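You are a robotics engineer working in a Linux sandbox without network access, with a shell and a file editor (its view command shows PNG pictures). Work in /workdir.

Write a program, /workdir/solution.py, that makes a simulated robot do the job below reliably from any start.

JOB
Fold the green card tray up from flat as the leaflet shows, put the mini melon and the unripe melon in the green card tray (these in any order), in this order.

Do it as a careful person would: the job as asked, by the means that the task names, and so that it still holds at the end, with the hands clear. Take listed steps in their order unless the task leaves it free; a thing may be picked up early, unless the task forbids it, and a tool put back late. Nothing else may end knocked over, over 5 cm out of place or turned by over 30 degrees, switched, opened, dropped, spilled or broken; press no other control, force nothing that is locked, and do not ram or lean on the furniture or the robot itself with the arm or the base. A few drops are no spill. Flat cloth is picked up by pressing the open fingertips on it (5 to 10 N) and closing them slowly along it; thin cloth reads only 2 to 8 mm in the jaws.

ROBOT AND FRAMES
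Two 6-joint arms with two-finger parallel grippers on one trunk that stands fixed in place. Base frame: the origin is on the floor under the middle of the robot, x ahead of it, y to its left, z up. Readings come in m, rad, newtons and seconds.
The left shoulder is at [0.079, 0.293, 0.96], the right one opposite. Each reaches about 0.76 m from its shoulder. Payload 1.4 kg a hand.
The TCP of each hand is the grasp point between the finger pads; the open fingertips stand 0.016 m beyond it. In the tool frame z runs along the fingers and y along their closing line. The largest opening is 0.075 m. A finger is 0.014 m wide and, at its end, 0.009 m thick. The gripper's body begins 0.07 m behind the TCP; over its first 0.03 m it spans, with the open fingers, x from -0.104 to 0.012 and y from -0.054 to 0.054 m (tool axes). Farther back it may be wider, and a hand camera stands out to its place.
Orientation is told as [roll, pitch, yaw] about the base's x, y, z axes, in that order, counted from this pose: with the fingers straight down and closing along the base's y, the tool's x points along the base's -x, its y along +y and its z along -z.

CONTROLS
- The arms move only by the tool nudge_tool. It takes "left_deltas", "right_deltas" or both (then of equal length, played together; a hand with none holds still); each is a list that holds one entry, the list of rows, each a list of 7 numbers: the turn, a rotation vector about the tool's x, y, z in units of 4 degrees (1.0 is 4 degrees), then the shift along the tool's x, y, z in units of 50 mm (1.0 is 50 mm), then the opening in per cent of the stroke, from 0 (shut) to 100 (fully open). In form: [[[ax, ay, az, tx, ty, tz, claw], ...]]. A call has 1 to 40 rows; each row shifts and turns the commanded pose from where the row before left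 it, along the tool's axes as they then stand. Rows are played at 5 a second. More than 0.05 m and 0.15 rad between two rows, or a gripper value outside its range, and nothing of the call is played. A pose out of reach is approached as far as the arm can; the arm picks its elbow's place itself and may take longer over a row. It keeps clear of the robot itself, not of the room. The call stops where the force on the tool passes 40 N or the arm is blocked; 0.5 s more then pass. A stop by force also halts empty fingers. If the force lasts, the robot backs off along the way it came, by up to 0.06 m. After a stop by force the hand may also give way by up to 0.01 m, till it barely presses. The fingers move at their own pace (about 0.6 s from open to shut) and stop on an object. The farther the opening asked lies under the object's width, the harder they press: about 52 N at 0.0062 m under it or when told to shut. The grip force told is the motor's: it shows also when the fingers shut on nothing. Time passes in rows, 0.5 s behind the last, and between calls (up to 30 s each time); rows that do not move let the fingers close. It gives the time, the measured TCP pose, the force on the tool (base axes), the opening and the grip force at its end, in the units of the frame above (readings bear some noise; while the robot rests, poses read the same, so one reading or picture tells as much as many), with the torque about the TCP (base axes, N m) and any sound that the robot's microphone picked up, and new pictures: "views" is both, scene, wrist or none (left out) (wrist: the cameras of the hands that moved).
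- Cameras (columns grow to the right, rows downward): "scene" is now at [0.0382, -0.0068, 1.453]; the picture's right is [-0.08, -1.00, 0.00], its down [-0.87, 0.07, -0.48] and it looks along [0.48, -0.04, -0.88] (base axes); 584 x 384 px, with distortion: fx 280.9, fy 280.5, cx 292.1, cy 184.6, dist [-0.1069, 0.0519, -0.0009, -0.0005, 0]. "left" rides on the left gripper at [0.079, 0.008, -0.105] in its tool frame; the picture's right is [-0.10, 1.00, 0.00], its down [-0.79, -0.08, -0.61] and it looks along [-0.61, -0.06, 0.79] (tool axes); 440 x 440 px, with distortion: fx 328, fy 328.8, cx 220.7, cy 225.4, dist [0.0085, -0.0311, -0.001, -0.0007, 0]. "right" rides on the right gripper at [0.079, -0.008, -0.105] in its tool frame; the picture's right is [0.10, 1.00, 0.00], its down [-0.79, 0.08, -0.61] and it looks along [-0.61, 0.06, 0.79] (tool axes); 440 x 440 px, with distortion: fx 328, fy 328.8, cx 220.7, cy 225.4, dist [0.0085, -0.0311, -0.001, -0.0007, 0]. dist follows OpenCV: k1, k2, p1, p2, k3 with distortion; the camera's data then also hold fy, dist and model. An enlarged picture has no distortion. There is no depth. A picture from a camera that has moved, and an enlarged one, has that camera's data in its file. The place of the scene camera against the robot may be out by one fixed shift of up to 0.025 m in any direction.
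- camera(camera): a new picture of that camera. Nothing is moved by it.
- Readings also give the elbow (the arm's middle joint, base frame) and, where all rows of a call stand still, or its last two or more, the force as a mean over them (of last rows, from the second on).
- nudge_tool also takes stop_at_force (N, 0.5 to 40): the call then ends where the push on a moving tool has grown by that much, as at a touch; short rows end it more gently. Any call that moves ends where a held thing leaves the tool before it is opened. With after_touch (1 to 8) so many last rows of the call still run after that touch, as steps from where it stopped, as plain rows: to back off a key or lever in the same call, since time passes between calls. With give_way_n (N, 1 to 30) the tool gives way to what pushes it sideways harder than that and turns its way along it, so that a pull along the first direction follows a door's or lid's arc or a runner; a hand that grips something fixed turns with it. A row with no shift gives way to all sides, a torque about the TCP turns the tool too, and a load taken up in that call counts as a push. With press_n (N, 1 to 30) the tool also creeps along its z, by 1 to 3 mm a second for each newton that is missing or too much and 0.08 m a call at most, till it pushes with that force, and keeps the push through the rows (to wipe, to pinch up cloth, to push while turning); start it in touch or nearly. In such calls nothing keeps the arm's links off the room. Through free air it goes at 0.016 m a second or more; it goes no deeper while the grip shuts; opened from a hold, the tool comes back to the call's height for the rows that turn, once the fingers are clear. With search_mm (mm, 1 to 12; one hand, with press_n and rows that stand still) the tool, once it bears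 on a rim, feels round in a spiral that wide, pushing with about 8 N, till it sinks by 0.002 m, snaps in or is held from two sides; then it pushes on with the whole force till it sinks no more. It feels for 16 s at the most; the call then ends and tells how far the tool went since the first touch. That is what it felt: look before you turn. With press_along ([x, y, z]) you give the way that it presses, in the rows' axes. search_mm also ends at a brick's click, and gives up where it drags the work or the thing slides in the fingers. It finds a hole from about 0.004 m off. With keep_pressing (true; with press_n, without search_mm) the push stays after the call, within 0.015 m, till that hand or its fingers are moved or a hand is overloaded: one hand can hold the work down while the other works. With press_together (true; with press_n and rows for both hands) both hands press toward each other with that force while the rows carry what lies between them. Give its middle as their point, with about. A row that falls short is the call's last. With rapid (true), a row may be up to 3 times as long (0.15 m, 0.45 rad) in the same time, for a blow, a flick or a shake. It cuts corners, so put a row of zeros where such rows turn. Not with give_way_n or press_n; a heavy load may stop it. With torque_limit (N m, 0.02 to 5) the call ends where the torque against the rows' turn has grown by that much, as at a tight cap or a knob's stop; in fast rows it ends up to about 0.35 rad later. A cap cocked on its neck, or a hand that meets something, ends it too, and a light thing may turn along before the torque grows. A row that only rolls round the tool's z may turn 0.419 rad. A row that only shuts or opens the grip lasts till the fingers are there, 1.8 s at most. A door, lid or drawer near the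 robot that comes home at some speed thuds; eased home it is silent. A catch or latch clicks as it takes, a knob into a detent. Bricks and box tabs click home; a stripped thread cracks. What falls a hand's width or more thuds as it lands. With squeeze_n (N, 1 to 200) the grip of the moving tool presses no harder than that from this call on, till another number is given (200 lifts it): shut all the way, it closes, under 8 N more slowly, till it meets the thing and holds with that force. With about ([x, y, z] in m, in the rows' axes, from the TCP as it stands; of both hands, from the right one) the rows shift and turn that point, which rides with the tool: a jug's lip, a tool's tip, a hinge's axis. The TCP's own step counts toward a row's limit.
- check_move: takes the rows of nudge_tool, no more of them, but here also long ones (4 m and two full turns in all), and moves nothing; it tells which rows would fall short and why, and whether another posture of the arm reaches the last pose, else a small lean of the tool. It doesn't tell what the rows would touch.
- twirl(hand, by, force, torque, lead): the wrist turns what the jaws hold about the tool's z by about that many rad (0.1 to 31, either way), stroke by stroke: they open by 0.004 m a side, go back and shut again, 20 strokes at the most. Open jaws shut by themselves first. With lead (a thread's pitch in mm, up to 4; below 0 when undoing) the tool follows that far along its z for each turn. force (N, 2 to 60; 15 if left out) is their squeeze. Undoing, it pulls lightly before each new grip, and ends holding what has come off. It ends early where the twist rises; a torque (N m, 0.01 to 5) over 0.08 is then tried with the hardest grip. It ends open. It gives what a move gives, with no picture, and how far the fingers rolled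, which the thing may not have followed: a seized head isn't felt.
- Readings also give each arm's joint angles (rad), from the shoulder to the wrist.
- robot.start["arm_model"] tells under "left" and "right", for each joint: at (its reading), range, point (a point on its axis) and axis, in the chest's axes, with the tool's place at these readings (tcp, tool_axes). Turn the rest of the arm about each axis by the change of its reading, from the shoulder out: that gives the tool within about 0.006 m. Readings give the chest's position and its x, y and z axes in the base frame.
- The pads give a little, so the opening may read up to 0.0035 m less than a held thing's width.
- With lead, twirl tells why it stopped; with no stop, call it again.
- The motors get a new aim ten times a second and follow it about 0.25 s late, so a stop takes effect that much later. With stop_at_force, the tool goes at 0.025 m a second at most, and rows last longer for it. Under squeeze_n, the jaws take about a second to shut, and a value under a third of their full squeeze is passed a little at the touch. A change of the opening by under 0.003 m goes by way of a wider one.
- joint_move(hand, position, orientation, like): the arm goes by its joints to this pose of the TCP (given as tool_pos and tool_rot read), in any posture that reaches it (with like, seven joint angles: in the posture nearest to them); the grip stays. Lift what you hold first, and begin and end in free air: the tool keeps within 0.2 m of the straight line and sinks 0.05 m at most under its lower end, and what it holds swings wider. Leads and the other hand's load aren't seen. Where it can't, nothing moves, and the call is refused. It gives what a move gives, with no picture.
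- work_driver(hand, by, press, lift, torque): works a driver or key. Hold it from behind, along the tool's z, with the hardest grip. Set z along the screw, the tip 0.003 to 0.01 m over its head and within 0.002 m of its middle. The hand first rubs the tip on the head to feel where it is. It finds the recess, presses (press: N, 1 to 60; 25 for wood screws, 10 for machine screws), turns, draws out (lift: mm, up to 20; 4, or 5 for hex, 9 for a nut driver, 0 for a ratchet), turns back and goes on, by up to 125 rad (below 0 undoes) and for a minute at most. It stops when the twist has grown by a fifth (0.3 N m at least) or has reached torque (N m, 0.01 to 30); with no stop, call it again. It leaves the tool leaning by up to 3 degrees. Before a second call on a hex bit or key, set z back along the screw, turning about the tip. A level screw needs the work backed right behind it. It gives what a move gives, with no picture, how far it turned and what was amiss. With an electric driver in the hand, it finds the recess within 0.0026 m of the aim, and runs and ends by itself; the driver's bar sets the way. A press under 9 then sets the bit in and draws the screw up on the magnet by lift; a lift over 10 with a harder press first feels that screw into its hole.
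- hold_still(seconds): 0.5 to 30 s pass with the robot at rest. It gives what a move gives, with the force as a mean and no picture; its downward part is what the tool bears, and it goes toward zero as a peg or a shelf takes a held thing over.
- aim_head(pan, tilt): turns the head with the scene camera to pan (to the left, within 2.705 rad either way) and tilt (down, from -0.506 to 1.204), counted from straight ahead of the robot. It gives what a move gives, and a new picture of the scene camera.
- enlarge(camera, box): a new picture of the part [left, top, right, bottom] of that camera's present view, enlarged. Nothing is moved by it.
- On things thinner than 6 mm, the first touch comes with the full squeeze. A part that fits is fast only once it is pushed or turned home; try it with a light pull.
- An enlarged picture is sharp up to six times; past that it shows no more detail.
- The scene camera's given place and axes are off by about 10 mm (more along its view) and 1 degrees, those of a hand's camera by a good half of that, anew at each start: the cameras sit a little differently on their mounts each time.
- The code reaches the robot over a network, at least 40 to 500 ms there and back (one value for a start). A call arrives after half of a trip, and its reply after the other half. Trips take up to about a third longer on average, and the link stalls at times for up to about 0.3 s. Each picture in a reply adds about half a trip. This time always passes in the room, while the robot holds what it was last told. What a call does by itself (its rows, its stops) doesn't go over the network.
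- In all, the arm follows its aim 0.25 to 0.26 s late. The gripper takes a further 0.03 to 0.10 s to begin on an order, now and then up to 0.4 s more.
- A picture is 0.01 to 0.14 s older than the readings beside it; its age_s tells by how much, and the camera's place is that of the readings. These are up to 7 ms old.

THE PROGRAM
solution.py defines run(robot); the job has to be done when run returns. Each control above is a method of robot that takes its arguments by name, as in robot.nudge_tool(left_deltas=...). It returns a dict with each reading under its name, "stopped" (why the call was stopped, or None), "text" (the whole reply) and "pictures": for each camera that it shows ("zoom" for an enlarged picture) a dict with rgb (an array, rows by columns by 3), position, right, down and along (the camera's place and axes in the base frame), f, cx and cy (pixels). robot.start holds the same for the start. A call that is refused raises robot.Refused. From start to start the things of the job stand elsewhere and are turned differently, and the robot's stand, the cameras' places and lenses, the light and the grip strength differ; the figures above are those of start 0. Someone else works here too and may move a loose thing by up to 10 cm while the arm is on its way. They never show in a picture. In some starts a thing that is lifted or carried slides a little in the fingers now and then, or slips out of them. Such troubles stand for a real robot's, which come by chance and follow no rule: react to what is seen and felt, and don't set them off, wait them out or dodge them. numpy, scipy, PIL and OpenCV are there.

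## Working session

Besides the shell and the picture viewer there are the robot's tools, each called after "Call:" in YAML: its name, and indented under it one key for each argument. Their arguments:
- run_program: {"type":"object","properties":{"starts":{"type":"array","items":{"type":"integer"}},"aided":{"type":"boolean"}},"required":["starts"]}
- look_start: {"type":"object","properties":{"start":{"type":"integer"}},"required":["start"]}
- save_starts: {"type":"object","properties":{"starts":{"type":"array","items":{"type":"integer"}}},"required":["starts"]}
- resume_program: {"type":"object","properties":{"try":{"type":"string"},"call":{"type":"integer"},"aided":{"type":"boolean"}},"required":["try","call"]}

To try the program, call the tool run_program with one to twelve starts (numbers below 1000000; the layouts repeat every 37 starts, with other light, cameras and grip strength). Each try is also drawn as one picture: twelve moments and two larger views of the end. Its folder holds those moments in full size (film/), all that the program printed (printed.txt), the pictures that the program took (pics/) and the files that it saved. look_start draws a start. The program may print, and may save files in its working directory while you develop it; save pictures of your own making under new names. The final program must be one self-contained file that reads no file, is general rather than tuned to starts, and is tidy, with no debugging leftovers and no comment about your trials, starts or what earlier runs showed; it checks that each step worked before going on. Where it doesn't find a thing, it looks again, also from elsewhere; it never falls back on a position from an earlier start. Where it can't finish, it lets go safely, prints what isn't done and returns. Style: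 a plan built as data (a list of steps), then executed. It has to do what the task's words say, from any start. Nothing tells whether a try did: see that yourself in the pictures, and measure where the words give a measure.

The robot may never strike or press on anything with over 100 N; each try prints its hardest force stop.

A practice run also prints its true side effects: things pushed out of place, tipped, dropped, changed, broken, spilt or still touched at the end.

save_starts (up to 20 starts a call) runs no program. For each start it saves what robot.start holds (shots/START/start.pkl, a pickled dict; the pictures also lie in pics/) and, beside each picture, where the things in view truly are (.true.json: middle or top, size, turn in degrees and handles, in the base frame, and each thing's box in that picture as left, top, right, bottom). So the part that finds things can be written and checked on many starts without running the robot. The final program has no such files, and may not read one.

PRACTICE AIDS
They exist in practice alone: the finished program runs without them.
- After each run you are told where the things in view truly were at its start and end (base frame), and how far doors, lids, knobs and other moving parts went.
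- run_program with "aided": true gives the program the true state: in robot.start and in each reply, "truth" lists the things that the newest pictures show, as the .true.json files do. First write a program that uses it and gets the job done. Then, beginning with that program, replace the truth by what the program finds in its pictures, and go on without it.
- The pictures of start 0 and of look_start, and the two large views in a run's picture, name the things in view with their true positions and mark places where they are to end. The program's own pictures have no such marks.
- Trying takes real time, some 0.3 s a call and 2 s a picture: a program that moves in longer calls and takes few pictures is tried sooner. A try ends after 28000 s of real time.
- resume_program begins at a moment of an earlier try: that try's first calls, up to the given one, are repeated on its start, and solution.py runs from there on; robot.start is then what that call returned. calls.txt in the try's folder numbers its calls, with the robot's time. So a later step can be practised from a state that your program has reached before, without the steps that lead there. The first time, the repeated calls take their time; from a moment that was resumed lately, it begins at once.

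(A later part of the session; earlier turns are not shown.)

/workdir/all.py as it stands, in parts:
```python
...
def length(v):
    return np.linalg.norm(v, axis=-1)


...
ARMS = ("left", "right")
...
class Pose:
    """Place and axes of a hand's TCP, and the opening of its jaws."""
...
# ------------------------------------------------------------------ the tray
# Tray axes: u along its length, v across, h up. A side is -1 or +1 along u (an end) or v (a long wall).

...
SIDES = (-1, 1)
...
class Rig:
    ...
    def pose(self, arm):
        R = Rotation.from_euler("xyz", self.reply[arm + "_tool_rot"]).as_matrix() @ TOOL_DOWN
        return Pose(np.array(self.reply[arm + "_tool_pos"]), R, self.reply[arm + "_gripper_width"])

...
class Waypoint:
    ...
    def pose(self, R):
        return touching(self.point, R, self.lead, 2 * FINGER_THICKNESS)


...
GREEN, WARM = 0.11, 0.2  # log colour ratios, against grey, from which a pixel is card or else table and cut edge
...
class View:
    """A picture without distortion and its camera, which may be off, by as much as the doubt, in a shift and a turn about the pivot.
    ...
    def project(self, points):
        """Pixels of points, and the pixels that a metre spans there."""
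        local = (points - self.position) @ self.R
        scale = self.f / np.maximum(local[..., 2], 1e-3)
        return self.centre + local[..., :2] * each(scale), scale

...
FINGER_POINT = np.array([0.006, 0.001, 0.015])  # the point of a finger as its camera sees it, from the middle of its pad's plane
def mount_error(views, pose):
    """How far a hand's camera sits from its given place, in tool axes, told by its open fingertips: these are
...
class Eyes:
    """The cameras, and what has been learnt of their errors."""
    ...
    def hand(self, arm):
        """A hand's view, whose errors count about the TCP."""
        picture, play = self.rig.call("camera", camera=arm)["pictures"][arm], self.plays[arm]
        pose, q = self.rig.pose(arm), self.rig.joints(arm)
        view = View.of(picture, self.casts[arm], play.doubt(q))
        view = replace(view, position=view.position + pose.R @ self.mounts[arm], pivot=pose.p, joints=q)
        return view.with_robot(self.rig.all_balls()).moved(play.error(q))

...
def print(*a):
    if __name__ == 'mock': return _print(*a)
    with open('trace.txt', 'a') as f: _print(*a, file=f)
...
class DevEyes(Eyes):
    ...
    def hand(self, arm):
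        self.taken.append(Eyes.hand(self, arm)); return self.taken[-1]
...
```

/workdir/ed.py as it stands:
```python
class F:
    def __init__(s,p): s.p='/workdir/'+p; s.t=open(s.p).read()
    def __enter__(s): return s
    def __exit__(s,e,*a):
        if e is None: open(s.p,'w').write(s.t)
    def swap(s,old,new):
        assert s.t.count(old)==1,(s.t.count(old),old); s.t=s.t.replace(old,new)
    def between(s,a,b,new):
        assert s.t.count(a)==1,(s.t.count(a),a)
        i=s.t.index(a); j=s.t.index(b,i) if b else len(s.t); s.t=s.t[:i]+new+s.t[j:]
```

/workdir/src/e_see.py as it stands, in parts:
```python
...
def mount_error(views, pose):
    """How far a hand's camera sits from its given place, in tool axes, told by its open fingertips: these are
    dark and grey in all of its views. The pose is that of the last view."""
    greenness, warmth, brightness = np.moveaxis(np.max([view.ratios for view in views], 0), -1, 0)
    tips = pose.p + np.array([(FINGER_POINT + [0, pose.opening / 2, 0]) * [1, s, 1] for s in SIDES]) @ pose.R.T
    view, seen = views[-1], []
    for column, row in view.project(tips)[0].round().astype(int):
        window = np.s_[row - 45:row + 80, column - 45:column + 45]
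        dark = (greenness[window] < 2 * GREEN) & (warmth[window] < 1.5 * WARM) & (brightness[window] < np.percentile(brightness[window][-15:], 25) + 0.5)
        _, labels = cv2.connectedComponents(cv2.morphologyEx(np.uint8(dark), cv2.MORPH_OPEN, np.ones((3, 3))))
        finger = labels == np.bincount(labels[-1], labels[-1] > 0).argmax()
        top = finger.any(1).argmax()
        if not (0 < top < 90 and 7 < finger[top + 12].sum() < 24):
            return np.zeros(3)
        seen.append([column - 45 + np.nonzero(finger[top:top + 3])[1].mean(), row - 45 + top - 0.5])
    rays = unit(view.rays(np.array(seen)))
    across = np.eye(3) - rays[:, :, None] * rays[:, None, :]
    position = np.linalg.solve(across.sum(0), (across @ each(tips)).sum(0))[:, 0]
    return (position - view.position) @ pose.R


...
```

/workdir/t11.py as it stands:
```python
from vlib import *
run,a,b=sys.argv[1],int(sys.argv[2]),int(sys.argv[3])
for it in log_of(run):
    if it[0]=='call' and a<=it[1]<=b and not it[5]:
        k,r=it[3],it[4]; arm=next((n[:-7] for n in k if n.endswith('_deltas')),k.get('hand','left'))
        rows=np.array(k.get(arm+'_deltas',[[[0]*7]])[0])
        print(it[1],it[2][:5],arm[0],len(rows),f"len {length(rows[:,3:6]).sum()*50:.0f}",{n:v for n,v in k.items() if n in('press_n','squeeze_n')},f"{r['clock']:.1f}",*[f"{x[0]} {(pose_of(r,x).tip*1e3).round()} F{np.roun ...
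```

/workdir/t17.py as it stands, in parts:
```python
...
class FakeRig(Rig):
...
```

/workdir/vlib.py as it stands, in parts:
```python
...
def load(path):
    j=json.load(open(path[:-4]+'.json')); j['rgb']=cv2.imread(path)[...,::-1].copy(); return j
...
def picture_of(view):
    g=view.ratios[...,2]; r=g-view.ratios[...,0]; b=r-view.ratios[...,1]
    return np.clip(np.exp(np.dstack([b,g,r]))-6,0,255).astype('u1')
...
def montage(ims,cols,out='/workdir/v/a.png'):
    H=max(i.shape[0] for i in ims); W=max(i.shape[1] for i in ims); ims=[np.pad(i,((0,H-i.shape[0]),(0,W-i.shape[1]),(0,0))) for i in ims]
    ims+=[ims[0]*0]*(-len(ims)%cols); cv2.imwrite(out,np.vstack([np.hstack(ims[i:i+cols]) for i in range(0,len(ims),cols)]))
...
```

View /workdir/v/a.png

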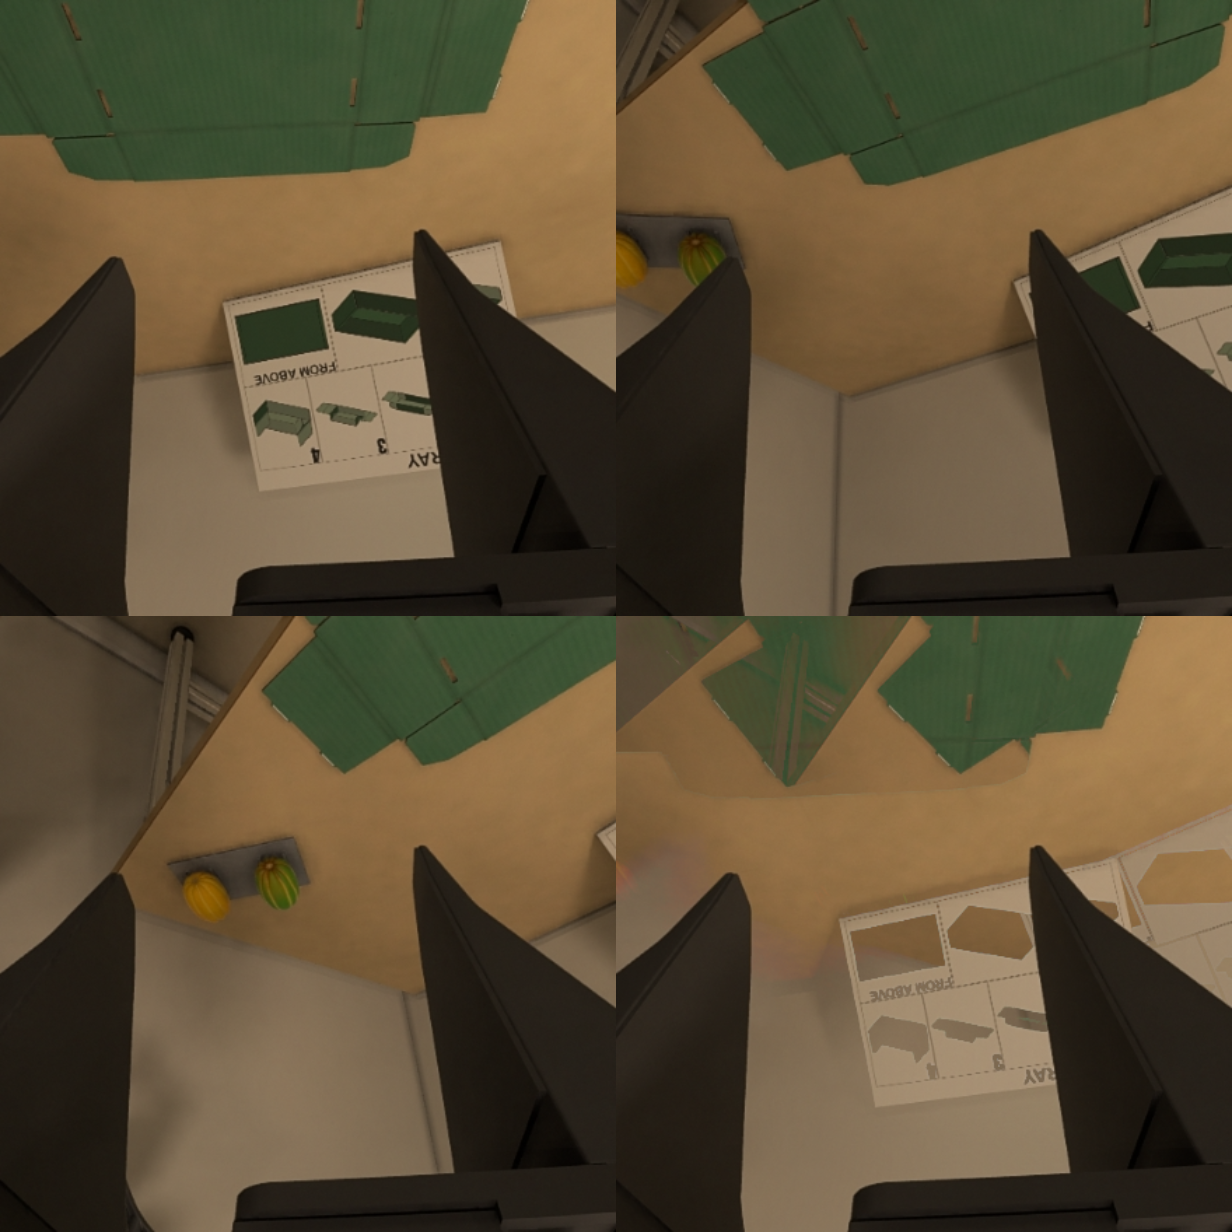

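```bash
cd /workdir; cat > t51.py <<'E'
"""gather the sweep views of all logged runs for mount_error tests -> mounts.pkl"""
import os; os.environ['OMP_NUM_THREADS']=os.environ['OPENBLAS_NUM_THREADS']='1'
import sys; a=sys.argv; sys.argv=sys.argv[:1]
exec(open('t17.py').read().split('def replay')[0])
out={}; seenN=set()
for p in sorted(glob.glob('/workdir/runs/0[45]*_start*'))[::-1]:
    run=os.path.basename(p); N=int(run.split('start')[1])
    if N in seenN or not os.path.exists(p+'/log00.pkl'): continue
    L=[]; f=open(p+'/log00.pkl','rb')
    try:
        while not L or L[-1][0]!='calibrate': L.append(pickle.load(f))
    except Exception: continue
    try:
        FakeRig.N=N; rig=FakeRig(L); eyes=Eyes(rig); eyes.casts=rig.casts
        pics=[n for n in rig.calls if rig.calls[n][5]]
        for arm in ARMS:
            V=[];P=[]
            for n in pics:
                if rig.calls[n][3]['camera']==arm: rig.span=[n]; V.append(eyes.hand(arm)); P.append(rig.pose(arm))
            if len(V)>=3:
                v=V[-1]; out[N,arm]=(np.max([x.ratios for x in V[-3:]],0).astype('f2'),v.f,v.centre,v.position,v.R,P[-1].p,P[-1].R,P[-1].opening)
        seenN.add(N)
    except Exception as e: print(run,e)
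pickle.dump(out,open('mounts.pkl','wb')); print(len(out))
E
python3 t51.py; cat > t52.py <<'E'
from vlib import *
M=pickle.load(open('mounts.pkl','rb')); ims=[]
for (N,arm),(r,f,c,pos,R,p,PR,o) in M.items():
    v=View(r.astype('f4'),f,c,pos,R,pos,np.zeros(6)); pose=Pose(p,PR,o)
    e=mount_error([v],pose)
    if not e.any() or N==121:
        tips = pose.p + np.array([(FINGER_POINT + [0, pose.opening / 2, 0]) * [1, s, 1] for s in SIDES]) @ pose.R.T
        greenness, warmth, brightness = np.moveaxis(v.ratios, -1, 0)
        for column,row in v.project(tips)[0].round().astype(int):
            window = np.s_[row - 45:row + 80, column - 45:column + 45]
            dark = (greenness[window] < 2 * GREEN) & (warmth[window] < 1.5 * WARM) & (brightness[window] < np.percentile(brightness[window][-15:], 25) + 0.5)
            ims+=[cv2.resize(x,None,fx=2,fy=2) for x in (picture_of(v)[window],np.uint8(np.dstack([greenness[window] < 2 * GREEN,warmth[window] < 1.5 * WARM,brightness[window] < np.percentile(brightness[window][-15:], 25) + 0.5]))*255)]
        print(N,arm,e)
montage(ims,8)
E
python3 t52.py
```

```text
96
121 left [0. 0. 0.]
121 right [-0.007  0.002  0.003]
```

View /workdir/v/a.png

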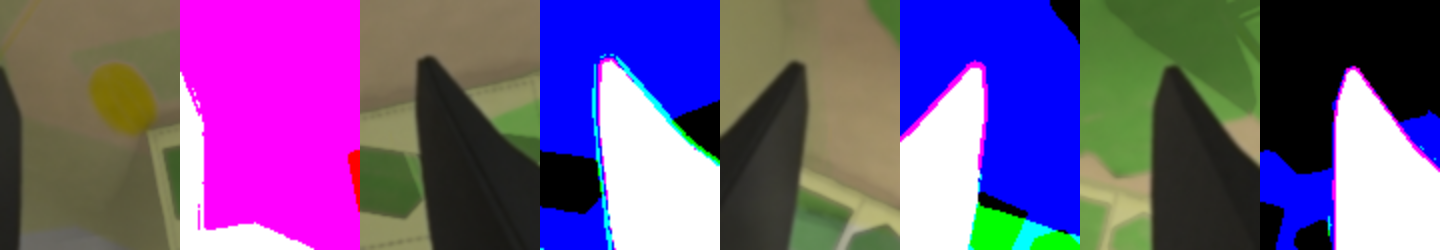

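```bash
cd /workdir; cat > t53.py <<'E'
from vlib import *
M=pickle.load(open('mounts.pkl','rb')); E=[]
for (N,arm),(r,f,c,pos,R,p,PR,o) in M.items():
    v=View(r.astype('f4'),f,c,pos,R,pos,np.zeros(6)); pose=Pose(p,PR,o)
    e=mount_error([v],pose); E.append(e)
    tips = pose.p + np.array([(FINGER_POINT + [0, pose.opening / 2, 0]) * [1, s, 1] for s in SIDES]) @ pose.R.T
    if N in(121,124,137,80): print(N,arm,round(f),c.round(),((pos-p)@PR*1e3).round(),(R[:,2]@PR).round(2),round(o,4),v.project(tips)[0].round().ravel(),(e*1e3).round())
E=np.array(E)*1e3; print(E.mean(0),E.std(0),np.abs(E).max(0)); a=E@[-.61,0,.79]; print(np.sort(a).round())
E
python3 t53.py; cat runs/056_start121/pics/000_left.json | cut -c1-600
```

```text
137 left 328 [221. 225.] [  80.    8. -105.] [-0.61 -0.06  0.79] 0.0752 [130. 198. 309. 184.] [-1.  4. 13.]
137 right 328 [221. 225.] [  79.   -8. -105.] [-0.61  0.06  0.79] 0.0752 [131. 182. 311. 197.] [3. 3. 4.]
124 left 328 [221. 225.] [  81.    9. -103.] [-0.61 -0.06  0.79] 0.0752 [130. 204. 310. 189.] [-9. -2. -3.]
124 right 328 [221. 225.] [  79.   -8. -105.] [-0.61  0.06  0.79] 0.0751 [132. 181. 312. 197.] [2. 6. 2.]
121 left 328 [221. 225.] [  78.    7. -104.] [-0.61 -0.06  0.79] 0.075 [131. 196. 312. 181.] [0. 0. 0.]
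121 right 328 [221. 225.] [  80.   -8. -105.] [-0.61  0.06  0.79] 0.0749 [130. 183. 309. 198.] [-7.  2.  3.]
80 left 328 [221. 225.] [  78.    8. -105.] [-0.61 -0.06  0.79] 0.0751 [129. 195. 310. 180.] [-9. -3. 11.]
80 right 328 [221. 225.] [  79.   -8. -105.] [-0.61  0.06  0.79] 0.075 [131. 182. 310. 197.] [-6. -4.  5.]
[-1.499  0.788  2.096] [4.688 3.443 5.504] [10.76   9.294 15.794]
[-16. -12. -12.  -9.  -8.  -7.  -7.  -6.  -6.  -5.  -5.  -5.  -4.  -4.  -3.  -3.  -3.  -3.  -2.  -2.  -2.  -2.  -2.  -2.  -1.  -1.  -1.  -1.  -1.  -1.  -1.  -0.   0.
   0.   0.   1.   1.   1.   1.   2.   2.   2.   2.   2.   2.   3.   3.   3.   3.   3.   3.   3.   3.   4.   4.   4.   4.   4.   4.   4.   4.   4.   4.   4.   5.   5.
   5.   6.   6.   6.   6.   6.   6.   8.   8.   8.   8.   8.   9.   9.   9.   9.   9.  10.  10.  10.  11.  11.  11.  12.  12.  13.  14.  14.  15.  16.]
{"position": [0.1723, 0.4812, 1.1304], "right": [0.0909, 0.9958, 0.0072], "down": [0.788, -0.0763, 0.6111], "along": [0.609, -0.0498, -0.7915], "f": 328.0, "cx": 220.7, "cy": 225.4, "fy": 328.8, "dist": [0.0085, -0.0311, -0.001, -0.0007, 0], "model": "radial", "age_s": 0.016}
```

```bash
cd /workdir; cat > t53.py <<'E'
from vlib import *
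M=pickle.load(open('mounts.pkl','rb')); E={}
for k,(r,f,c,pos,R,p,PR,o) in M.items():
    E[k]=mount_error([View(r.astype('f4'),f,c,pos,R,pos,np.zeros(6))],Pose(p,PR,o))
if len(sys.argv)>1: pickle.dump(E,open('mounts_old.pkl','wb'))
O=pickle.load(open('mounts_old.pkl','rb'))
for k in E:
    if length(E[k]-O[k])>.0008 or not E[k].any(): print(k,(O[k]*1e3).round(1),(E[k]*1e3).round(1))
E
python3 t53.py save; python3 - <<'E'
from ed import F
with F('src/e_see.py') as f:
    f.swap("window = np.s_[row - 45:row + 80, column - 45:column + 45]","window = np.s_[row - 70:row + 90, column - 85:column + 85]")
    f.swap("np.percentile(brightness[window][-15:], 25) + 0.5)","np.percentile(brightness[window][-15:], 14) + 0.5)")
    f.swap("if not (0 < top < 90 and","if not (0 < top < 130 and")
    f.swap("seen.append([column - 45 + np.nonzero(finger[top:top + 3])[1].mean(), row - 45 + top - 0.5])","seen.append([column - 85 + np.nonzero(finger[top:top + 3])[1].mean(), row - 70 + top - 0.5])")
E
python3 t53.py; python3 t17.py 056_start121 | cut -c1-200
```

```text
(121, 'left') [0. 0. 0.] [0. 0. 0.]
(121, 'left') [0. 0. 0.] [0. 0. 0.]
056_start121 survey (0.445,0.220,-100) W1,-3 [+1 E-1,-1 O0 I-2] 0.89
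   48 () s0.59 19mm W+-4 |  W0,0 
   64 (('wall', 1),) s0.65 19mm W++28 |  W0,0 
   72 () s0.86 18mm W++29 |  W0,0 
   79 () s0.75 18mm W++30 |  W0,0 
   94 (('wall', 1),) s0.69 17mm W++30 |  W0,0 
   103 () s0.86 18mm W-+4 W++29 |  W0,0 
   110 () s0.73 15mm W-+4 W++29 |  W0,0 
   125 (('wall', 1),) s0.78 17mm W-+4 W++30 |  W0,0 
   132 () s0.88 17mm W-+4 W++29 |  W0,0 
   139 () s0.74 18mm W-+5 W++30 |  W0,0 
   154 (('wall', 1),) s0.69 18mm W-+5 W++29 |  W0,0 
   164 () s0.78 20mm W-+6 W++29 |  W0,0 
   203 (('wall', -1),) s0.73 18mm W-+15 W+-4 | W0,0 
   211 () s0.87 17mm W-+14 W+-4 | W0,0 
   220 () s0.66 18mm W-+14 W+-4 | W0,0 
   236 (('wall', 1),) s0.70 13mm W-+12 W+-5 | W0,0 
   241 () s0.63 17mm W-+13 W+-5 | W0,0 
   257 (('wall', 1),) s0.71 14mm W-+11 W+-5 E+-+4 | W0,0 
   262 () s0.64 16mm W-+13 W+-5 E+-+4 | W0,0 
   278 (('wall', 1),) s0.70 13mm W-+11 W+-5 E+-+5 | W0,0 
   283 () s0.63 16mm W-+13 W+-5 E+-+5 | W0,0 
   299 (('wall', 1),) s0.70 13mm W-+12 W+-4 E+-+6 | W0,0 
   304 () s0.64 17mm W-+13 W+-4 E+-+6 | W0,0 
   320 (('wall', 1),) s0.71 14mm W-+11 W+-4 E+-+7 | W0,0 
   24 of 30
```

```bash
cd /workdir; python3 t11.py 056_start146 236 262 | cut -c1-200; python3 tr.py 056 131 'right end' | cut -c1-700 | tail -22
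```

```text
237 nudge l 8 len 99 {} 507.0 l [357. -14. 896.] F[ 3. -4.  0.] w74.9 g0 r [ 342. -285. 1068.] F[ 1.  0. -0.] w74.7 g0 
240 nudge l 2 len 0 {} 509.1 l [358. -14. 896.] F[ 0.  0. -0.] w0.2 g41 r [ 342. -285. 1068.] F[ 1.  1. -0.] w74.7 g0 
241 nudge l 6 len 134 {} 510.9 l [358. -13. 764.] F[ 0. -1.  1.] w0.2 g41 r [ 342. -285. 1068.] F[ 0. -0. -0.] w74.7 g0 
242 nudge l 2 len 18 {} 511.9 l [358. -11. 746.] F[-1. -1.  3.] w0.2 g41 r [ 342. -285. 1068.] F[ 0.  0. -0.] w74.7 g0 
243 nudge l 5 len 0 {'press_n': 12.4} 513.5 l [358. -11. 745.] F[-3.  1. 12.] w0.2 g41 r [ 342. -285. 1068.] F[-0. -1. -0.] w74.7 g0 
244 nudge l 5 len 0 {'press_n': 18.0} 515.2 l [358. -11. 743.] F[-4.  3. 20.] w0.2 g40 r [ 342. -285. 1068.] F[ 1.  0. -0.] w74.7 g0 
245 nudge r 22 len 300 {} 520.2 l [358. -11. 744.] F[-4.  2. 19.] w0.2 g41 r [ 566. -154.  899.] F[-11.   1.  -4.] w74.7 g0 
246 joint r 1 len 0 {} 521.1 l [358. -11. 744.] F[-4.  3. 18.] w0.2 g40 r [ 568. -154.  898.] F[ 2. -0.  0.] w74.7 g0 
247 nudge r 1 len 29 {} 522.0 l [358. -11. 744.] F[-4.  3. 18.] w0.2 g41 r [ 565. -153.  900.] F[-12.  -1.  -4.] w74.7 g0 
248 hold_ l 1 len 0 {} 523.6 l [358. -11. 744.] F[-3.  2. 18.] w0.2 g41 r [ 566. -153.  901.] F[-10.  -0.  -3.] w74.7 g0 
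249 nudge r 2 len 0 {} 524.6 l [358. -11. 744.] F[-4.  3. 18.] w0.2 g41 r [ 567. -153.  901.] F[-9. -1. -4.] w74.7 g0 
250 nudge l 2 len 0 {} 525.6 l [358. -11. 744.] F[-3.  2. 19.] w0.2 g41 r [ 567. -153.  901.] F[-8. -1. -3.] w74.7 g0 
251 nudge l 10 len 126 {} 528.3 l [359. -10. 860.] F[-1.  0. -2.] w0.2 g41 r [ 567. -153.  901.] F[-8.  0. -4.] w74.7 g0 
252 joint r 1 len 0 {} 529.1 l [359. -10. 860.] F[ 0. -0. -2.] w0.2 g41 r [ 571. -153.  902.] F[-7. -0. -2.] w74.7 g0 
253 nudge r 15 len 320 {} 532.8 l [359. -11. 862.] F[ 2. -2. -1.] w0.2 g41 r [ 340. -285. 1067.] F[3. 1. 3.] w74.7 g0 
254 joint l 1 len 0 {} 533.6 l [359. -11. 861.] F[-2.  1.  0.] w0.2 g41 r [ 341. -285. 1067.] F[2. 0. 2.] w74.7 g0 
255 nudge l 16 len 507 {} 537.4 l [ 321.  410. 1067.] F[0. 0. 0.] w75.0 g0 r [ 341. -285. 1067.] F[2. 1. 2.] w74.7 g0 
259 nudge l 16 len 456 {} 555.2 l [343.  23. 895.] F[-2.  2.  0.] w75.0 g0 r [ 341. -285. 1067.] F[-0.  1.  1.] w74.7 g0 
262 nudge l 2 len 0 {} 557.4 l [344.  23. 896.] F[1. 0. 0.] w0.0 g36 r [ 341. -285. 1067.] F[0. 1. 1.] w74.7 g0 
#249 drag to (.380,.076,-101) ; SEE l (.386,.074,-100) W86,82 [-1 E89,99 O-1 I5(t1)] [+1 E88,-26] s.71W off 14mm W--6
#265 657s turn in far ear of right end; hold [-40 0] r at [156 92 31] z(-.32,.00) x-147; pushed r [80 52 56] F[5 -3 0] w.2 (.376,.080,-99) W92,72 [-1 E90,99] [+1 E88,153]; SEE r (.384,.075,-100) W93,75 [-1 E89,98 O-1 I5(t1)] [+1 E89,92] ; SEE l (.385,.075,-100) W93,75 [-1 E3,108 O-1 I4(t1)] [+1 E88,91] E---87 E-++9
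#292 715s square near ear of left end; aim r E---87 E-++9; aim l s.74W off 11mm E---87 E-+-7; MOVED tray is not as it was l [-174 -75 161] F[-0 0 1] w74.7
#305 736s square near ear of left end; aim l E---87 E-+-6; hold [38 -1] l at [-168 -75 33] z(.17,-.00) x-15; pushed l [-85 -59 47] F[-2 3 -2] w.2 (.376,.081,-99) W86,74 [-1 E158,99] [+1 E88,91]; SEE l (.385,.075,-100) W87,75 [-1 E92,96 O-1 I3(t1)] [+1 E88,92 O-3 I-1(t-0)] ; SEE l (.386,.075,-100) W87,74 [-1 E93,108 O-1 I3(t1)] [+1 E88,91 O-2 I-1(t-0)] E-++9
#324 781s straighten far W; aim l E-++9; aim r E-++9; hold [-39 1] r at [88 82 48] z(-.20,.00) x-90; pushed r [88 65 49] F[-3 6 -2] w.0 (.377,.081,-99) W86,92 [-1 E95,99] [+1 E88,91]; SEE r (.383,.074,-100) W87,93 [-1 E94,108 O-1 I3(t1)] [+1 E88,92 O-3 I-1(t-0)] E-++9
#343 821s lift flap of right end; aim r E-++9; hold [-43 1] r at [245 -3 -2] z(.10,.00) x-90; at edge 4 dz -8 False r [250 1 -6] F[9 -1 -0] w.2; lifted r [200 1 83] F[1 -2 -1] w.2 (.377,.081,-99) W86,92 [-1 E95,99] [+1 E88,91]; SEE r (.385,.073,-100) W87,92 [-1 E94,108 O0 I3(t1)] [+1 E89,92 O2 I-3(t-0)] E-++9
#361 drag to (.379,.043,-100) ; aim l E-++9; SEE l (.383,.047,-97) W92,93 [-1 E94,108 O-1 I3(t1)] [+1 E88,90 O3 I-2(t-0)] s.85W off 10mm E-++9
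#377 880s lift flap of right end; aim l E-++9; aim r E-++9; hold [-5 0] r at [246 -3 -2] z(.10,-.00) x-90; at edge 4 dz -8 False r [251 1 -7] F[9 -0 -0] w.0; lifted r [201 2 81] F[1 -1 -2] w.0 (.376,.053,-97) W92,92 [-1 E94,99] [+1 E88,91]; SEE r (.384,.045,-97) W93,93 [-1 E94,108 O1 I4(t1)] [+1 E88,91] E-++9
#402 drag to (.388,.079,-97) W; aim l E-++9; SEE l (.392,.075,-96) W92,93 [-1 E94,108 O0 I3(t1)] [+1 E88,90 O2 I2(t-0)] s.88W off 10mm E-++9
#418 948s lift flap of right end; aim l E-++9; aim r E-++9; hold [-5 -0] r at [245 -4 -2] z(.10,-.00) x-90; at edge 5 dz -8 False r [249 -1 -7] F[9 -1 -1] w.1; lifted r [199 1 83] F[2 -2 -1] w.1 (.385,.081,-96) W92,91 [-1 E94,99] [+1 E88,91]; SEE r (.394,.073,-96) W93,93 [-1 E94,108 O0 I3(t1)] [+1 E88,91 O-1 I3(t0)] E-++9
#443 drag to (.390,.043,-96) W; aim l E-++9; SEE l (.394,.047,-93) W92,93 [-1 E94,108 O-1 I3(t1)] [+1 E87,91 O0 I4(t0)] s.83W off 11mm E-++9
#459 1017s lift flap of right end; aim l E-++9; aim r E-++9; hold [-4 -0] r at [246 -3 -2] z(.10,-.00) x-90; at edge 4 dz -8 False r [250 0 -8] F[7 4 -2] w.2; lifted r [210 -1 82] F[3 1 1] w.2 (.386,.052,-93) W92,91 [+1 E88,91 O31 I27(t14)]; SEE r (.395,.045,-94) W91,94 [-1 E94,108 O-1 I3(t1)] [+1 E87,92 O5 I3(t-0)] E-++9
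#485 1057s raise outer wall of right end; aim l E-++9; aim r E-++9; hold [-40 -0] r at [250 -2 -2] z(-.20,-.00) x-149; pushed r [100 -4 104] F[3 -3 3] w.0 (.386,.052,-93) W92,91 [+1 E90,91 O90 I23(t13)]; SEE r (.395,.045,-94) W91,94 [-1 E95,108 O1 I4(t1)] [+1 E88,90 O47 I9(t1)] E-++9
#512 drag to (.395,.045,-104) ; aim l E-++9; SEE l (.399,.050,-98) W93,92 [-1 E95,108 O-1 I3(t1)] [+1 E88,90 O46 I9(t1)] s.87W off 9mm E-++9
#528 1153s roll inner wall of right end over; aim l E-++9; aim r E-++9; hold [-40 0] r at [198 -3 82] z(-.16,-.00) x-90; pushed r [96 -3 23] F[-1 -0 4] w32.3 (.392,.055,-98) W91,91 [+1 E90,90 O89 I150(t98)]; pinched r [107 -4 24] F[-1 0 3] w15.5 O89.2 I17.5(t77); pressed r [107 -6 21] F[1 -0 16] w15.4 O89.2 I17.8(t76); pressed r [107 -7 21] F[2 -0 20] w15.4 O89.2 I17.9(t76); pinched r [113 -4 21] F[-3 2 -1] w15.7 O89.3 I171.4(t75); pressed r [113 -5 17] F[1 1 10] w15.7 O89.3 I171.7(t74); pressed r [113 -5 16] F[4 -0 17] w15.7 O89.3 I171.9(t74); pinched r [114 -2 20] F[-4 1 0] w1.3 O89.7 I177.2(t70); pressed r [114 -4 18] F[1 -1 14] w11.2 O89.8 I177.4(t70); pressed r [113 -6 16] F[-2 3 20] w1
#588 1254s seat tabs of right end; !! arms cannot reach that part of tray; SEE l (.402,.060,-99) W92,92 [-1 E73,73 O-1 I3(t0)] [+1 E88,90 O65 I113(t53)] E---21 E-+-25 O++13
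#598 1288s roll inner wall of right end over; aim l E---21 E-+-25 O++12; aim r E---21 E-+-25 O++11; hold [-78 -0] r at [107 -5 49] z(-.00,.17) x-90; pushed r [88 -3 24] F[-7 2 -1] w62.0 (.396,.081,-98) W91,90 [+1 E89,89 O72 I119(t24)]; pinched r [105 -2 26] F[-3 2 1] w6.3 O72.8 I118.5(t14); pressed r [104 -2 21] F[2 -3 10] w61.1 O72.6 I118.7(t18); pressed r [104 -2 21] F[0 -2 14] w61.1 O72.6 I118.7(t18); pinched r [106 -2 26] F[-1 0 -0] w6.9 O72.6 I118.7(t19); pressed r [105 -2 22] F[3 -2 8] w61.5 O72.6 I118.8(t20); pressed r [105 -2 21] F[-0 -1 15] w61.5 O72.7 I118.8(t20); pinched r [107 -2 26] F[0 1 0] w6.4 O72.9 I118.5(t14); pressed r [103 -1 21] F[0 -1 9] w61.9 O72.3 I118.8(t21); pressed
#653 1387s roll inner wall of right end over; !! arms cannot reach that part of tray; SEE l (.406,.057,-100) W92,91 [-1 E93,91 O0 I3(t0)] [+1 E-3,80 O54 I100(t31)] E+--91 E++-10
#663 1429s turn in near ear of right end; !! arms cannot reach that part of tray; SEE l (.405,.057,-100) W92,91 [-1 E92,90 O0 I3(t0)] [+1 E-3,79 O54 I100(t31)] E+--91 E++-11
#668 1458s turn in near ear of right end; !! arms cannot reach that part of tray; SEE l (.405,.057,-100) W92,91 [-1 E93,91 O0 I3(t0)] [+1 E-3,79 O54 I100(t31)] E+--91 E++-10
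#673 1482s turn in near ear of right end; !! arms cannot reach that part of tray; SEE l (.405,.058,-100) W92,91 [-1 E93,91 O0 I3(t0)] [+1 E-2,32 O54 I100(t31)] E+--91 E++-58
#678 1507s turn in near ear of right end; !! arms cannot reach that part of tray; SEE l (.406,.058,-100) W92,91 [+1 E-2,31 O54 I100(t31)] E+--91 E++-58; Stopped: could not turn in near ear of right end Not done: close right end; close left end; bring tray within reach; put melons in tray.
```

```bash
cd /workdir; python3 tr.py 056 131 | cut -c1-420 | head -14;  python3 tr.py 056 131 'roll inner' | head -2 | tail -1; grep -A32 "#528" runs/056_start131/trace.txt | tail -22 | cut -c1-200
```

```text
--- 131
survey (.395,.177,-41) W1,-2 [-1 E2,-1] share .93 16mm scene [-19 -11 -20 12 -12 -16] mounts {'l': [4.0, -7.0, -1.0], 'r': [-6.0, 1.0, 11.0]}; melons m [.704 -.19 .771] off [6 -8 -1] -0 u [.605 -.187 .771] off [6 -8 -1] -2; leaflet [.554 .262] 34 [-.021 .007]
#23 drag to (.395,.117,-41) W; SEE l (.392,.126,-42) W1,-2 [-1 E3,-1] s.87W off 14mm
#36 108s lift far W; aim r E--+5; aim l E--+5; hold [-46 -26] l at [-26 127 -7] z(-.13,.10) x-179; at edge 3 dz -3 True l [-25 133 -2] F[4 7 5] w.0; lifted l [-24 117 39] F[1 10 -1] w.0 (.383,.133,-41) W0,39 ; SEE l (.395,.125,-42) W3,14 [-1 E5,-1] [+1 E0,-2] E--+5
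#60 156s lift near W; aim l E--+5; aim r E--+5; hold [-46 23] r at [-36 -125 -2] z(-.00,-.10) x180; at edge 6 dz 1 True r [-33 -128 5] F[-0 -12 0] w.0; lifted r [-33 -106 51] F[1 -12 0] w.0 (.384,.132,-41) W51,15 ; SEE r (.393,.124,-41) W23,13 [-1 E5,-1] [+1 E1,-3] E--+5
#88 210s fold near W; aim r E--+5; hold [-46 24] r at [-9 -122 7] z(-.36,.22) x-175; pushed r [-8 -44 53] F[-1 -7 4] w.0 (.383,.132,-41) W119,15 ; pushed -2 r [-11 -24 29] F[2 -3 16] w.0 (.383,.132,-41) W151,15 [-1 E-43,0] [+1 E-43,0]; SEE r (.393,.126,-41) W92,11 [-1 E-33,-1] [+1 E-35,-3] W+-4
#105 drag to (.363,.066,-71) W; aim l W+-5; SEE l (.363,.074,-68) W92,10 [-1 E-32,0] [+1 E-36,-3] s.78W off 12mm W+-5
#121 304s fold far W; aim r W+-5; aim l W+-7; hold [81 -30] l at [3 126 -1] z(.36,-.22) x-120; pushed l [-1 40 47] F[3 7 2] w.0 (.351,.080,-65) W92,115 [-1 E-34,0] [+1 E-34,0]; pushed -2 l [-1 18 26] F[-1 6 18] w.0 (.351,.080,-65) W92,149 [-1 E-34,-36] [+1 E-34,-36]; SEE l (.362,.073,-66) W91,93 [-1 E-34,-24] [+1 E-36,-29] E-++4; SEE l (.361,.074,-66) W91,93 [-1 E-34,-24 O-2 I0(t-0)] [+1 E-33,-28] E-++4
#157 drag to (.391,.044,-86) W; aim l E-++4; SEE l (.388,.048,-83) W91,93 [-1 E-35,-25] [+1 E-33,-27] s.86W off 11mm
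#170 415s turn in near ear of left end; hold [40 -2] l at [-158 -105 37] z(.32,-.00) x-17; pushed l [-97 -73 47] F[-1 -0 -1] w.1 (.393,.045,-86) W93,91 [-1 E35,-28] [+1 E-34,-28]; SEE l (.413,.044,-92) W93,93 [-1 E6,-26 O-1 I3(t1)] [+1 E-34,-27 O-4 I-2(t-0)] s.79W off 13mm O+-4
#192 465s turn in near ear of left end; aim l O+-5; hold [42 -7] l at [-169 -72 37] z(.32,.16) x-19; pushed l [-87 -58 52] F[-0 3 -1] w.2 (.404,.050,-91) W82,91 [-1 E151,-28] [+1 E-34,-28]; SEE l (.413,.046,-92) W83,92 [-1 E90,-26 O-2 I4(t1)] [+1 E-34,-28 O-5 I-3(t-0)] O+-5
#204 498s turn in far ear of left end; aim r O+-4; aim l O+-5; hold [79 -3] l at [-163 84 31] z(.17,.00) x0; pushed l [-87 41 47] F[-3 -4 1] w.0 (.402,.051,-90) W82,80 [-1 E90,166] [+1 E-34,-28]; SEE l (.411,.047,-91) W83,82 [-1 E89,98 O-2 I5(t1)] [+1 E-36,-27 O-4 I-2(t-0)] O+-5
#226 553s turn in near ear of right end; aim l O+-4; hold [-41 -0] r at [153 -108 29] z(-.32,.00) x-163; pushed r [76 -59 58] F[2 4 5] w.0 (.402,.052,-90) W83,80 [-1 E90,99] [+1 E156,-28]; SEE r (.410,.046,-91) W82,82 [-1 E89,99 O-2 I4(t1)] [+1 E89,-28]
#249 drag to (.380,.076,-101) ; SEE l (.386,.074,-100) W86,82 [-1 E89,99 O-1 I5(t1)] [+1 E88,-26] s.71W off 14mm W--6
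#528 1153s roll inner wall of right end over; aim l E-++9; aim r E-++9; hold [-40 0] r at [198 -3 82] z(-.16,-.00) x-90; pushed r [96 -3 23] F[-1 -0 4] w32.3 (.392,.055,-98) W91,91 [+1 E90,90 O89 I150(t98)]; pinched r [107 -4 24] F[-1 0 3] w15.5 O89.2 I17.5(t77); pressed r [107 -6 21] F[1 -0 16] w15.4 O89.2 I17.8(t76); pressed r [107 -7 21] F[2 -0 20] w15.4 O89.2 I17.9(t76); pinched r [113 -4 21] F[-3 2 -1] w15.7 O89.3 I171.4(t75); pressed r [113 -5 17] F[1 1 10] w15.7 O89.3 I171.7(t74); pressed r [113 -5 16] F[4 -0 17] w15.7 O89.3 I171.9(t74); pinched r [114 -2 20] F[-4 1 0] w1.3 O89.7 I177.2(t70); pressed r [114 -4 18] F[1 -1 14] w11.2 O89.8 I177.4(t70); pressed r [113 -6 16] F[-2 3 20] w11.4 O89.8 I177.4(t70); pinched r [117 -3 18] F[-1 -2 0] w9.6 O89.8 I178.5(t70); pressed r [118 -4 16] F[2 -3 13] w1.0 O89.9 I178.7(t69); pressed r [117 -5 15] F[1 2 19] w1.4 O89.9 I178.7(t69); pinched
   pinched r [114.  -2.  20.] F[-4.  1.  0.] w10.3 O89.7 I177.2(t70)
   pressed r [114.  -4.  18.] F[ 1. -1. 14.] w11.2 O89.8 I177.4(t70)
   pressed r [113.  -6.  16.] F[-2.  3. 20.] w11.4 O89.8 I177.4(t70)
   pinched r [117.  -3.  18.] F[-1. -2.  0.] w9.6 O89.8 I178.5(t70)
   pressed r [118.  -4.  16.] F[ 2. -3. 13.] w10.0 O89.9 I178.7(t69)
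   pressed r [117.  -5.  15.] F[ 1.  2. 19.] w10.4 O89.9 I178.7(t69)
   pinched r [117.  -2.  20.] F[-3. -0.  1.] w9.9 O89.8 I178.7(t70)
   pressed r [118.  -4.  17.] F[-0.  1. 15.] w9.8 O89.8 I178.7(t70)
   pressed r [118.  -5.  16.] F[-0. -1. 22.] w9.6 O89.9 I178.7(t70)
   SEE r (0.400,0.050,-100) W93,91 [-1 E96,108 O-1 I3(t-0)] [+1 E88,90 O91 I180(t69)] s0.87 d[ 1. -1. -0.] off 12mm E-++10
   pressed rim r [129.  -5.  45.] F[-0. -1.  1.] w0.0 O60.3 I116.7(t53)
== #588 1254s seat the tabs of the right end
Trouble in trying to seat the tabs of the right end: the arms cannot reach that part of the tray
   SEE l (0.402,0.060,-99) W92,92 [-1 E73,73 O-1 I3(t0)] [+1 E88,90 O65 I113(t53)] s0.74 d[ 1. -0.  1.] off 24mm E---21 E-+-25 O++13
== #598 1288s roll the inner wall of the right end over
   aim l  s0.80 d[ 1. -1. -2.] off 22mm E---21 E-+-25 O++12
   aim r  s0.82 d[-0. -3.  0.] off 20mm E---21 E-+-25 O++11
   hold [-78.  -0.] posture r at [107.  -5.  49.] z(-0.00,0.17) x-90
   pushed r [88. -3. 24.] F[-7.  2. -1.] w62.0 (0.396,0.081,-98) W91,90 [-1 E93,98 O1 I0(t0)] [+1 E89,89 O72 I119(t24)]
   pinched r [105.  -2.  26.] F[-3.  2.  1.] w60.3 O72.8 I118.5(t14)
   pressed r [104.  -2.  21.] F[ 2. -3. 10.] w61.1 O72.6 I118.7(t18)
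   pressed r [104.  -2.  21.] F[ 0. -2. 14.] w61.1 O72.6 I118.7(t18)
```

View /workdir/runs/056_start131/film.png

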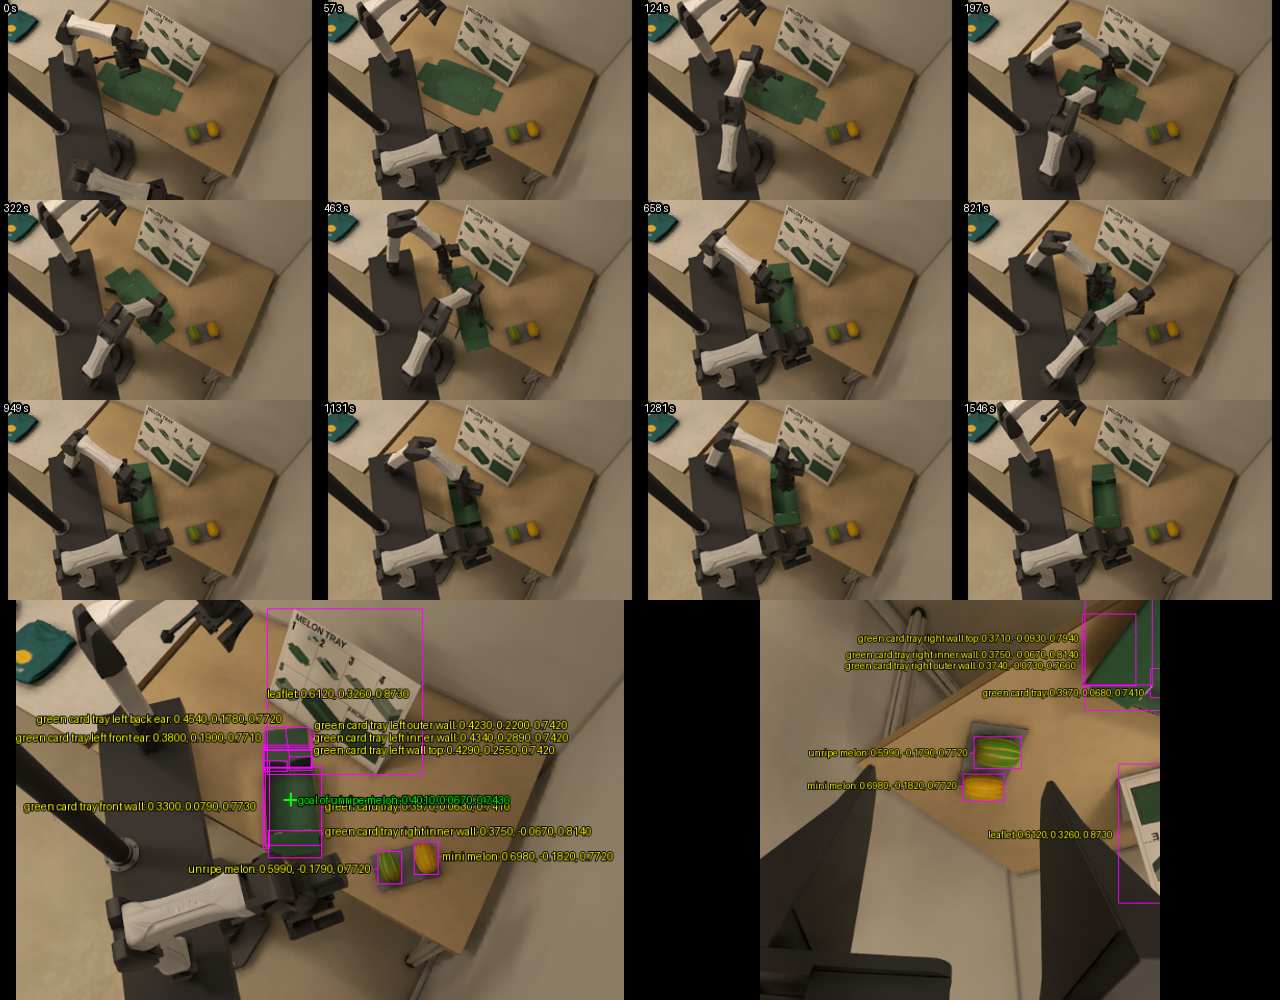

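```bash
cd /workdir; cat > st.py <<'E'
"""st.py RUN : compact overview, a word per step"""
import sys,re,glob
for run in sys.argv[1:]:
  for p in sorted(glob.glob(f'/workdir/runs/{run}_start*/trace.txt')):
    t=open(p).read(); N=int(p.split('start')[1].split('/')[0]); out=[]
    for x in t.split('== ')[1:]:
        h=x.split('\n')[0]; h=re.sub(r'#\d+ (\d+s )?','',h)
        for a,b in [('the ',''),(' long wall','W'),('near','n'),('far','f'),(' ear of ','E'),('left end','L'),('right end','R'),('turn in ',''),('lift flap of ','lift'),('raise outer wall of ','raise'),('roll inner wall of ','roll'),(' over',''),('seat tabs of ','SEAT'),(' melon',''),(' in tray',''),('pick up ','pick '),('unripe','u'),('mini','m'),('turn blank aslant','swing'),(' again',''),('straighten','str'),('square','sq'),(' ner','')]: h=h.replace(a,b)
        if h.startswith('drag'): h='D'+re.sub(r'0\.(\d\d)\d',r'\1',h[8:]).split(')')[0]+')'
        h=h.replace(' ','')
        if 'pinched' in x: h+=f"[{x.count('pinched')}p{x.count('click')}c]"
        if 'Trouble' in x: h+='!!('+re.search(r'Trouble[^:]*: ([^\n]*)',x)[1].replace('the ','')[:32]+')'
        if 'MOVED' in x: h+='~'
        if 'thud' in x: h+='THUD'
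        out.append(h)
    print(N,f'L{N%37}',(re.findall(r'== #\d+ (\d+)s',t) or ['?'])[-1]+'s',' '.join(out),'STOPPED' if 'Stopped:' in t else '')
E
python3 st.py 056
```

```text
114 L3 1096s D(39,21,-50) liftfW liftfW liftnW D(40,23,-41) foldnW D(34,16,-80) foldfW D(37,07,-96) nEL fEL nER D(34,11,-94) fER strfW liftR raiseR rollR[3p2c] liftL raiseL rollL[1p2c] pickm laym picku layu 
117 L6 1307s D(45,14,-82) liftfW swing D(44,16,-60) liftnW foldnW D(38,14,-80) foldfW nEL fEL nER D(39,14,-87) fER strfW liftR raiseR liftR raiseR rollR[5p0c] SEATR[5p2c] liftL raiseL rollL[4p2c] slidetray D(38,07,-90) pickm laym picku!!(right hand was stopped: stopped ) picku layu 
121 L10 573s D(41,13,-100) liftfW swing swing swing D(38,07,-99) liftnW liftfW liftfW liftfW liftfW liftfW STOPPED
122 L11 1056s liftfW liftnW foldnW foldfW D(39,05,-89) nEL fEL nER fER strnW strfW liftR raiseR rollR[2p2c] liftL raiseL rollL[1p2c] picku!!(right hand was stopped: stopped ) picku layu rollm rollm rollm pickm laym 
123 L12 1145s liftfW D(39,05,-38) liftnW foldnW D(37,-09,-57) foldfW D(40,00,-85) nEL fEL fEL nER D(39,-00,-98) fER strfW liftR raiseR rollR[1p2c] liftL raiseL rollL[1p2c] picku layu pickm laym 
124 L13 301s liftfW liftnW foldnW!!(right hand was stopped: stopped ) foldnW!!(right hand was stopped: stopped ) foldnW!!(right hand was stopped: stopped ) foldnW!!(right hand was stopped: stopped ) STOPPED
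125 L14 1431s D(36,15,-55) liftfW liftnW foldnW D(39,07,-65) foldfW D(39,07,-82) nEL fEL nER D(36,08,-87) fER strnW strnW strfW liftR raiseR rollR[5p2c] strnW liftL raiseL rollL[1p2c] pickm laym rollu~ rollu~ rollu~ rollu~ rollu~ rollu~ rollu~ rollu~ rollu~ rollu~ rollu~ rollu~ rollu~ rollu~ rollu~ rollu~ picku!!(no hand can reach unripe melon) picku!!(no hand can reach unripe melon) picku!!(no hand can reach unripe melon) picku!!(no hand can reach unripe melon) picku!!(no hand can reach unripe melon) picku!!(no hand can reach unripe melon) STOPPED
128 L17 1122s liftfW D(37,07,-59) liftnW foldnW D(35,04,-69) foldfW D(38,05,-83) nEL fEL nER D(38,06,-87) D(38,06,-87) fER strfW liftR raiseR rollR[1p2c] liftL raiseL rollL[1p2c] picku layu rollm rollm pickm laym 
131 L20 1507s D(39,11,-41) liftfW liftnW foldnW D(36,06,-71) foldfW D(39,04,-86) nEL nEL fEL nER D(38,07,-101) fER sqnEL~ sqnEL strfW liftR D(37,04,-100) liftR D(38,07,-97) liftR D(39,04,-96) liftR raiseR D(39,04,-104) rollR[5p0c] SEATR!!(arms cannot reach that part of t) rollR[5p0c] rollR!!(arms cannot reach that part of t) nER!!(arms cannot reach that part of t) nER!!(arms cannot reach that part of t) nER!!(arms cannot reach that part of t) nER!!(arms cannot reach that part of t) STOPPED
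137 L26 1155s D(41,13,-80) liftfW liftfW D(45,15,-80) swing liftnW foldnW foldfW nEL fEL nER D(40,14,-89) fER strfW liftR raiseR rollR[1p2c] liftL raiseL strnW rollL[1p2c] slidetray D(38,07,-87) picku layu~ layu pickm laym 
139 L28 1158s liftfW liftnW liftnW foldnW foldfW D(43,-00,-89) nEL fEL nER fER strnW nER~ nER strnW strfW strfW liftR raiseR rollR[1p2c] nEL~ strfW liftL raiseL rollL[1p2c] pickm laym picku layu 
146 L35 632s liftfW liftnW foldnW D(33,03,-69) foldfW D(36,00,-88) nEL fEL nER D(36,-05,-67) fER!!(right hand did not get where it ) fER!!(right hand did not get where it ) fER!!(right hand did not get where it ) fER!!(right hand did not get where it ) STOPPED
```

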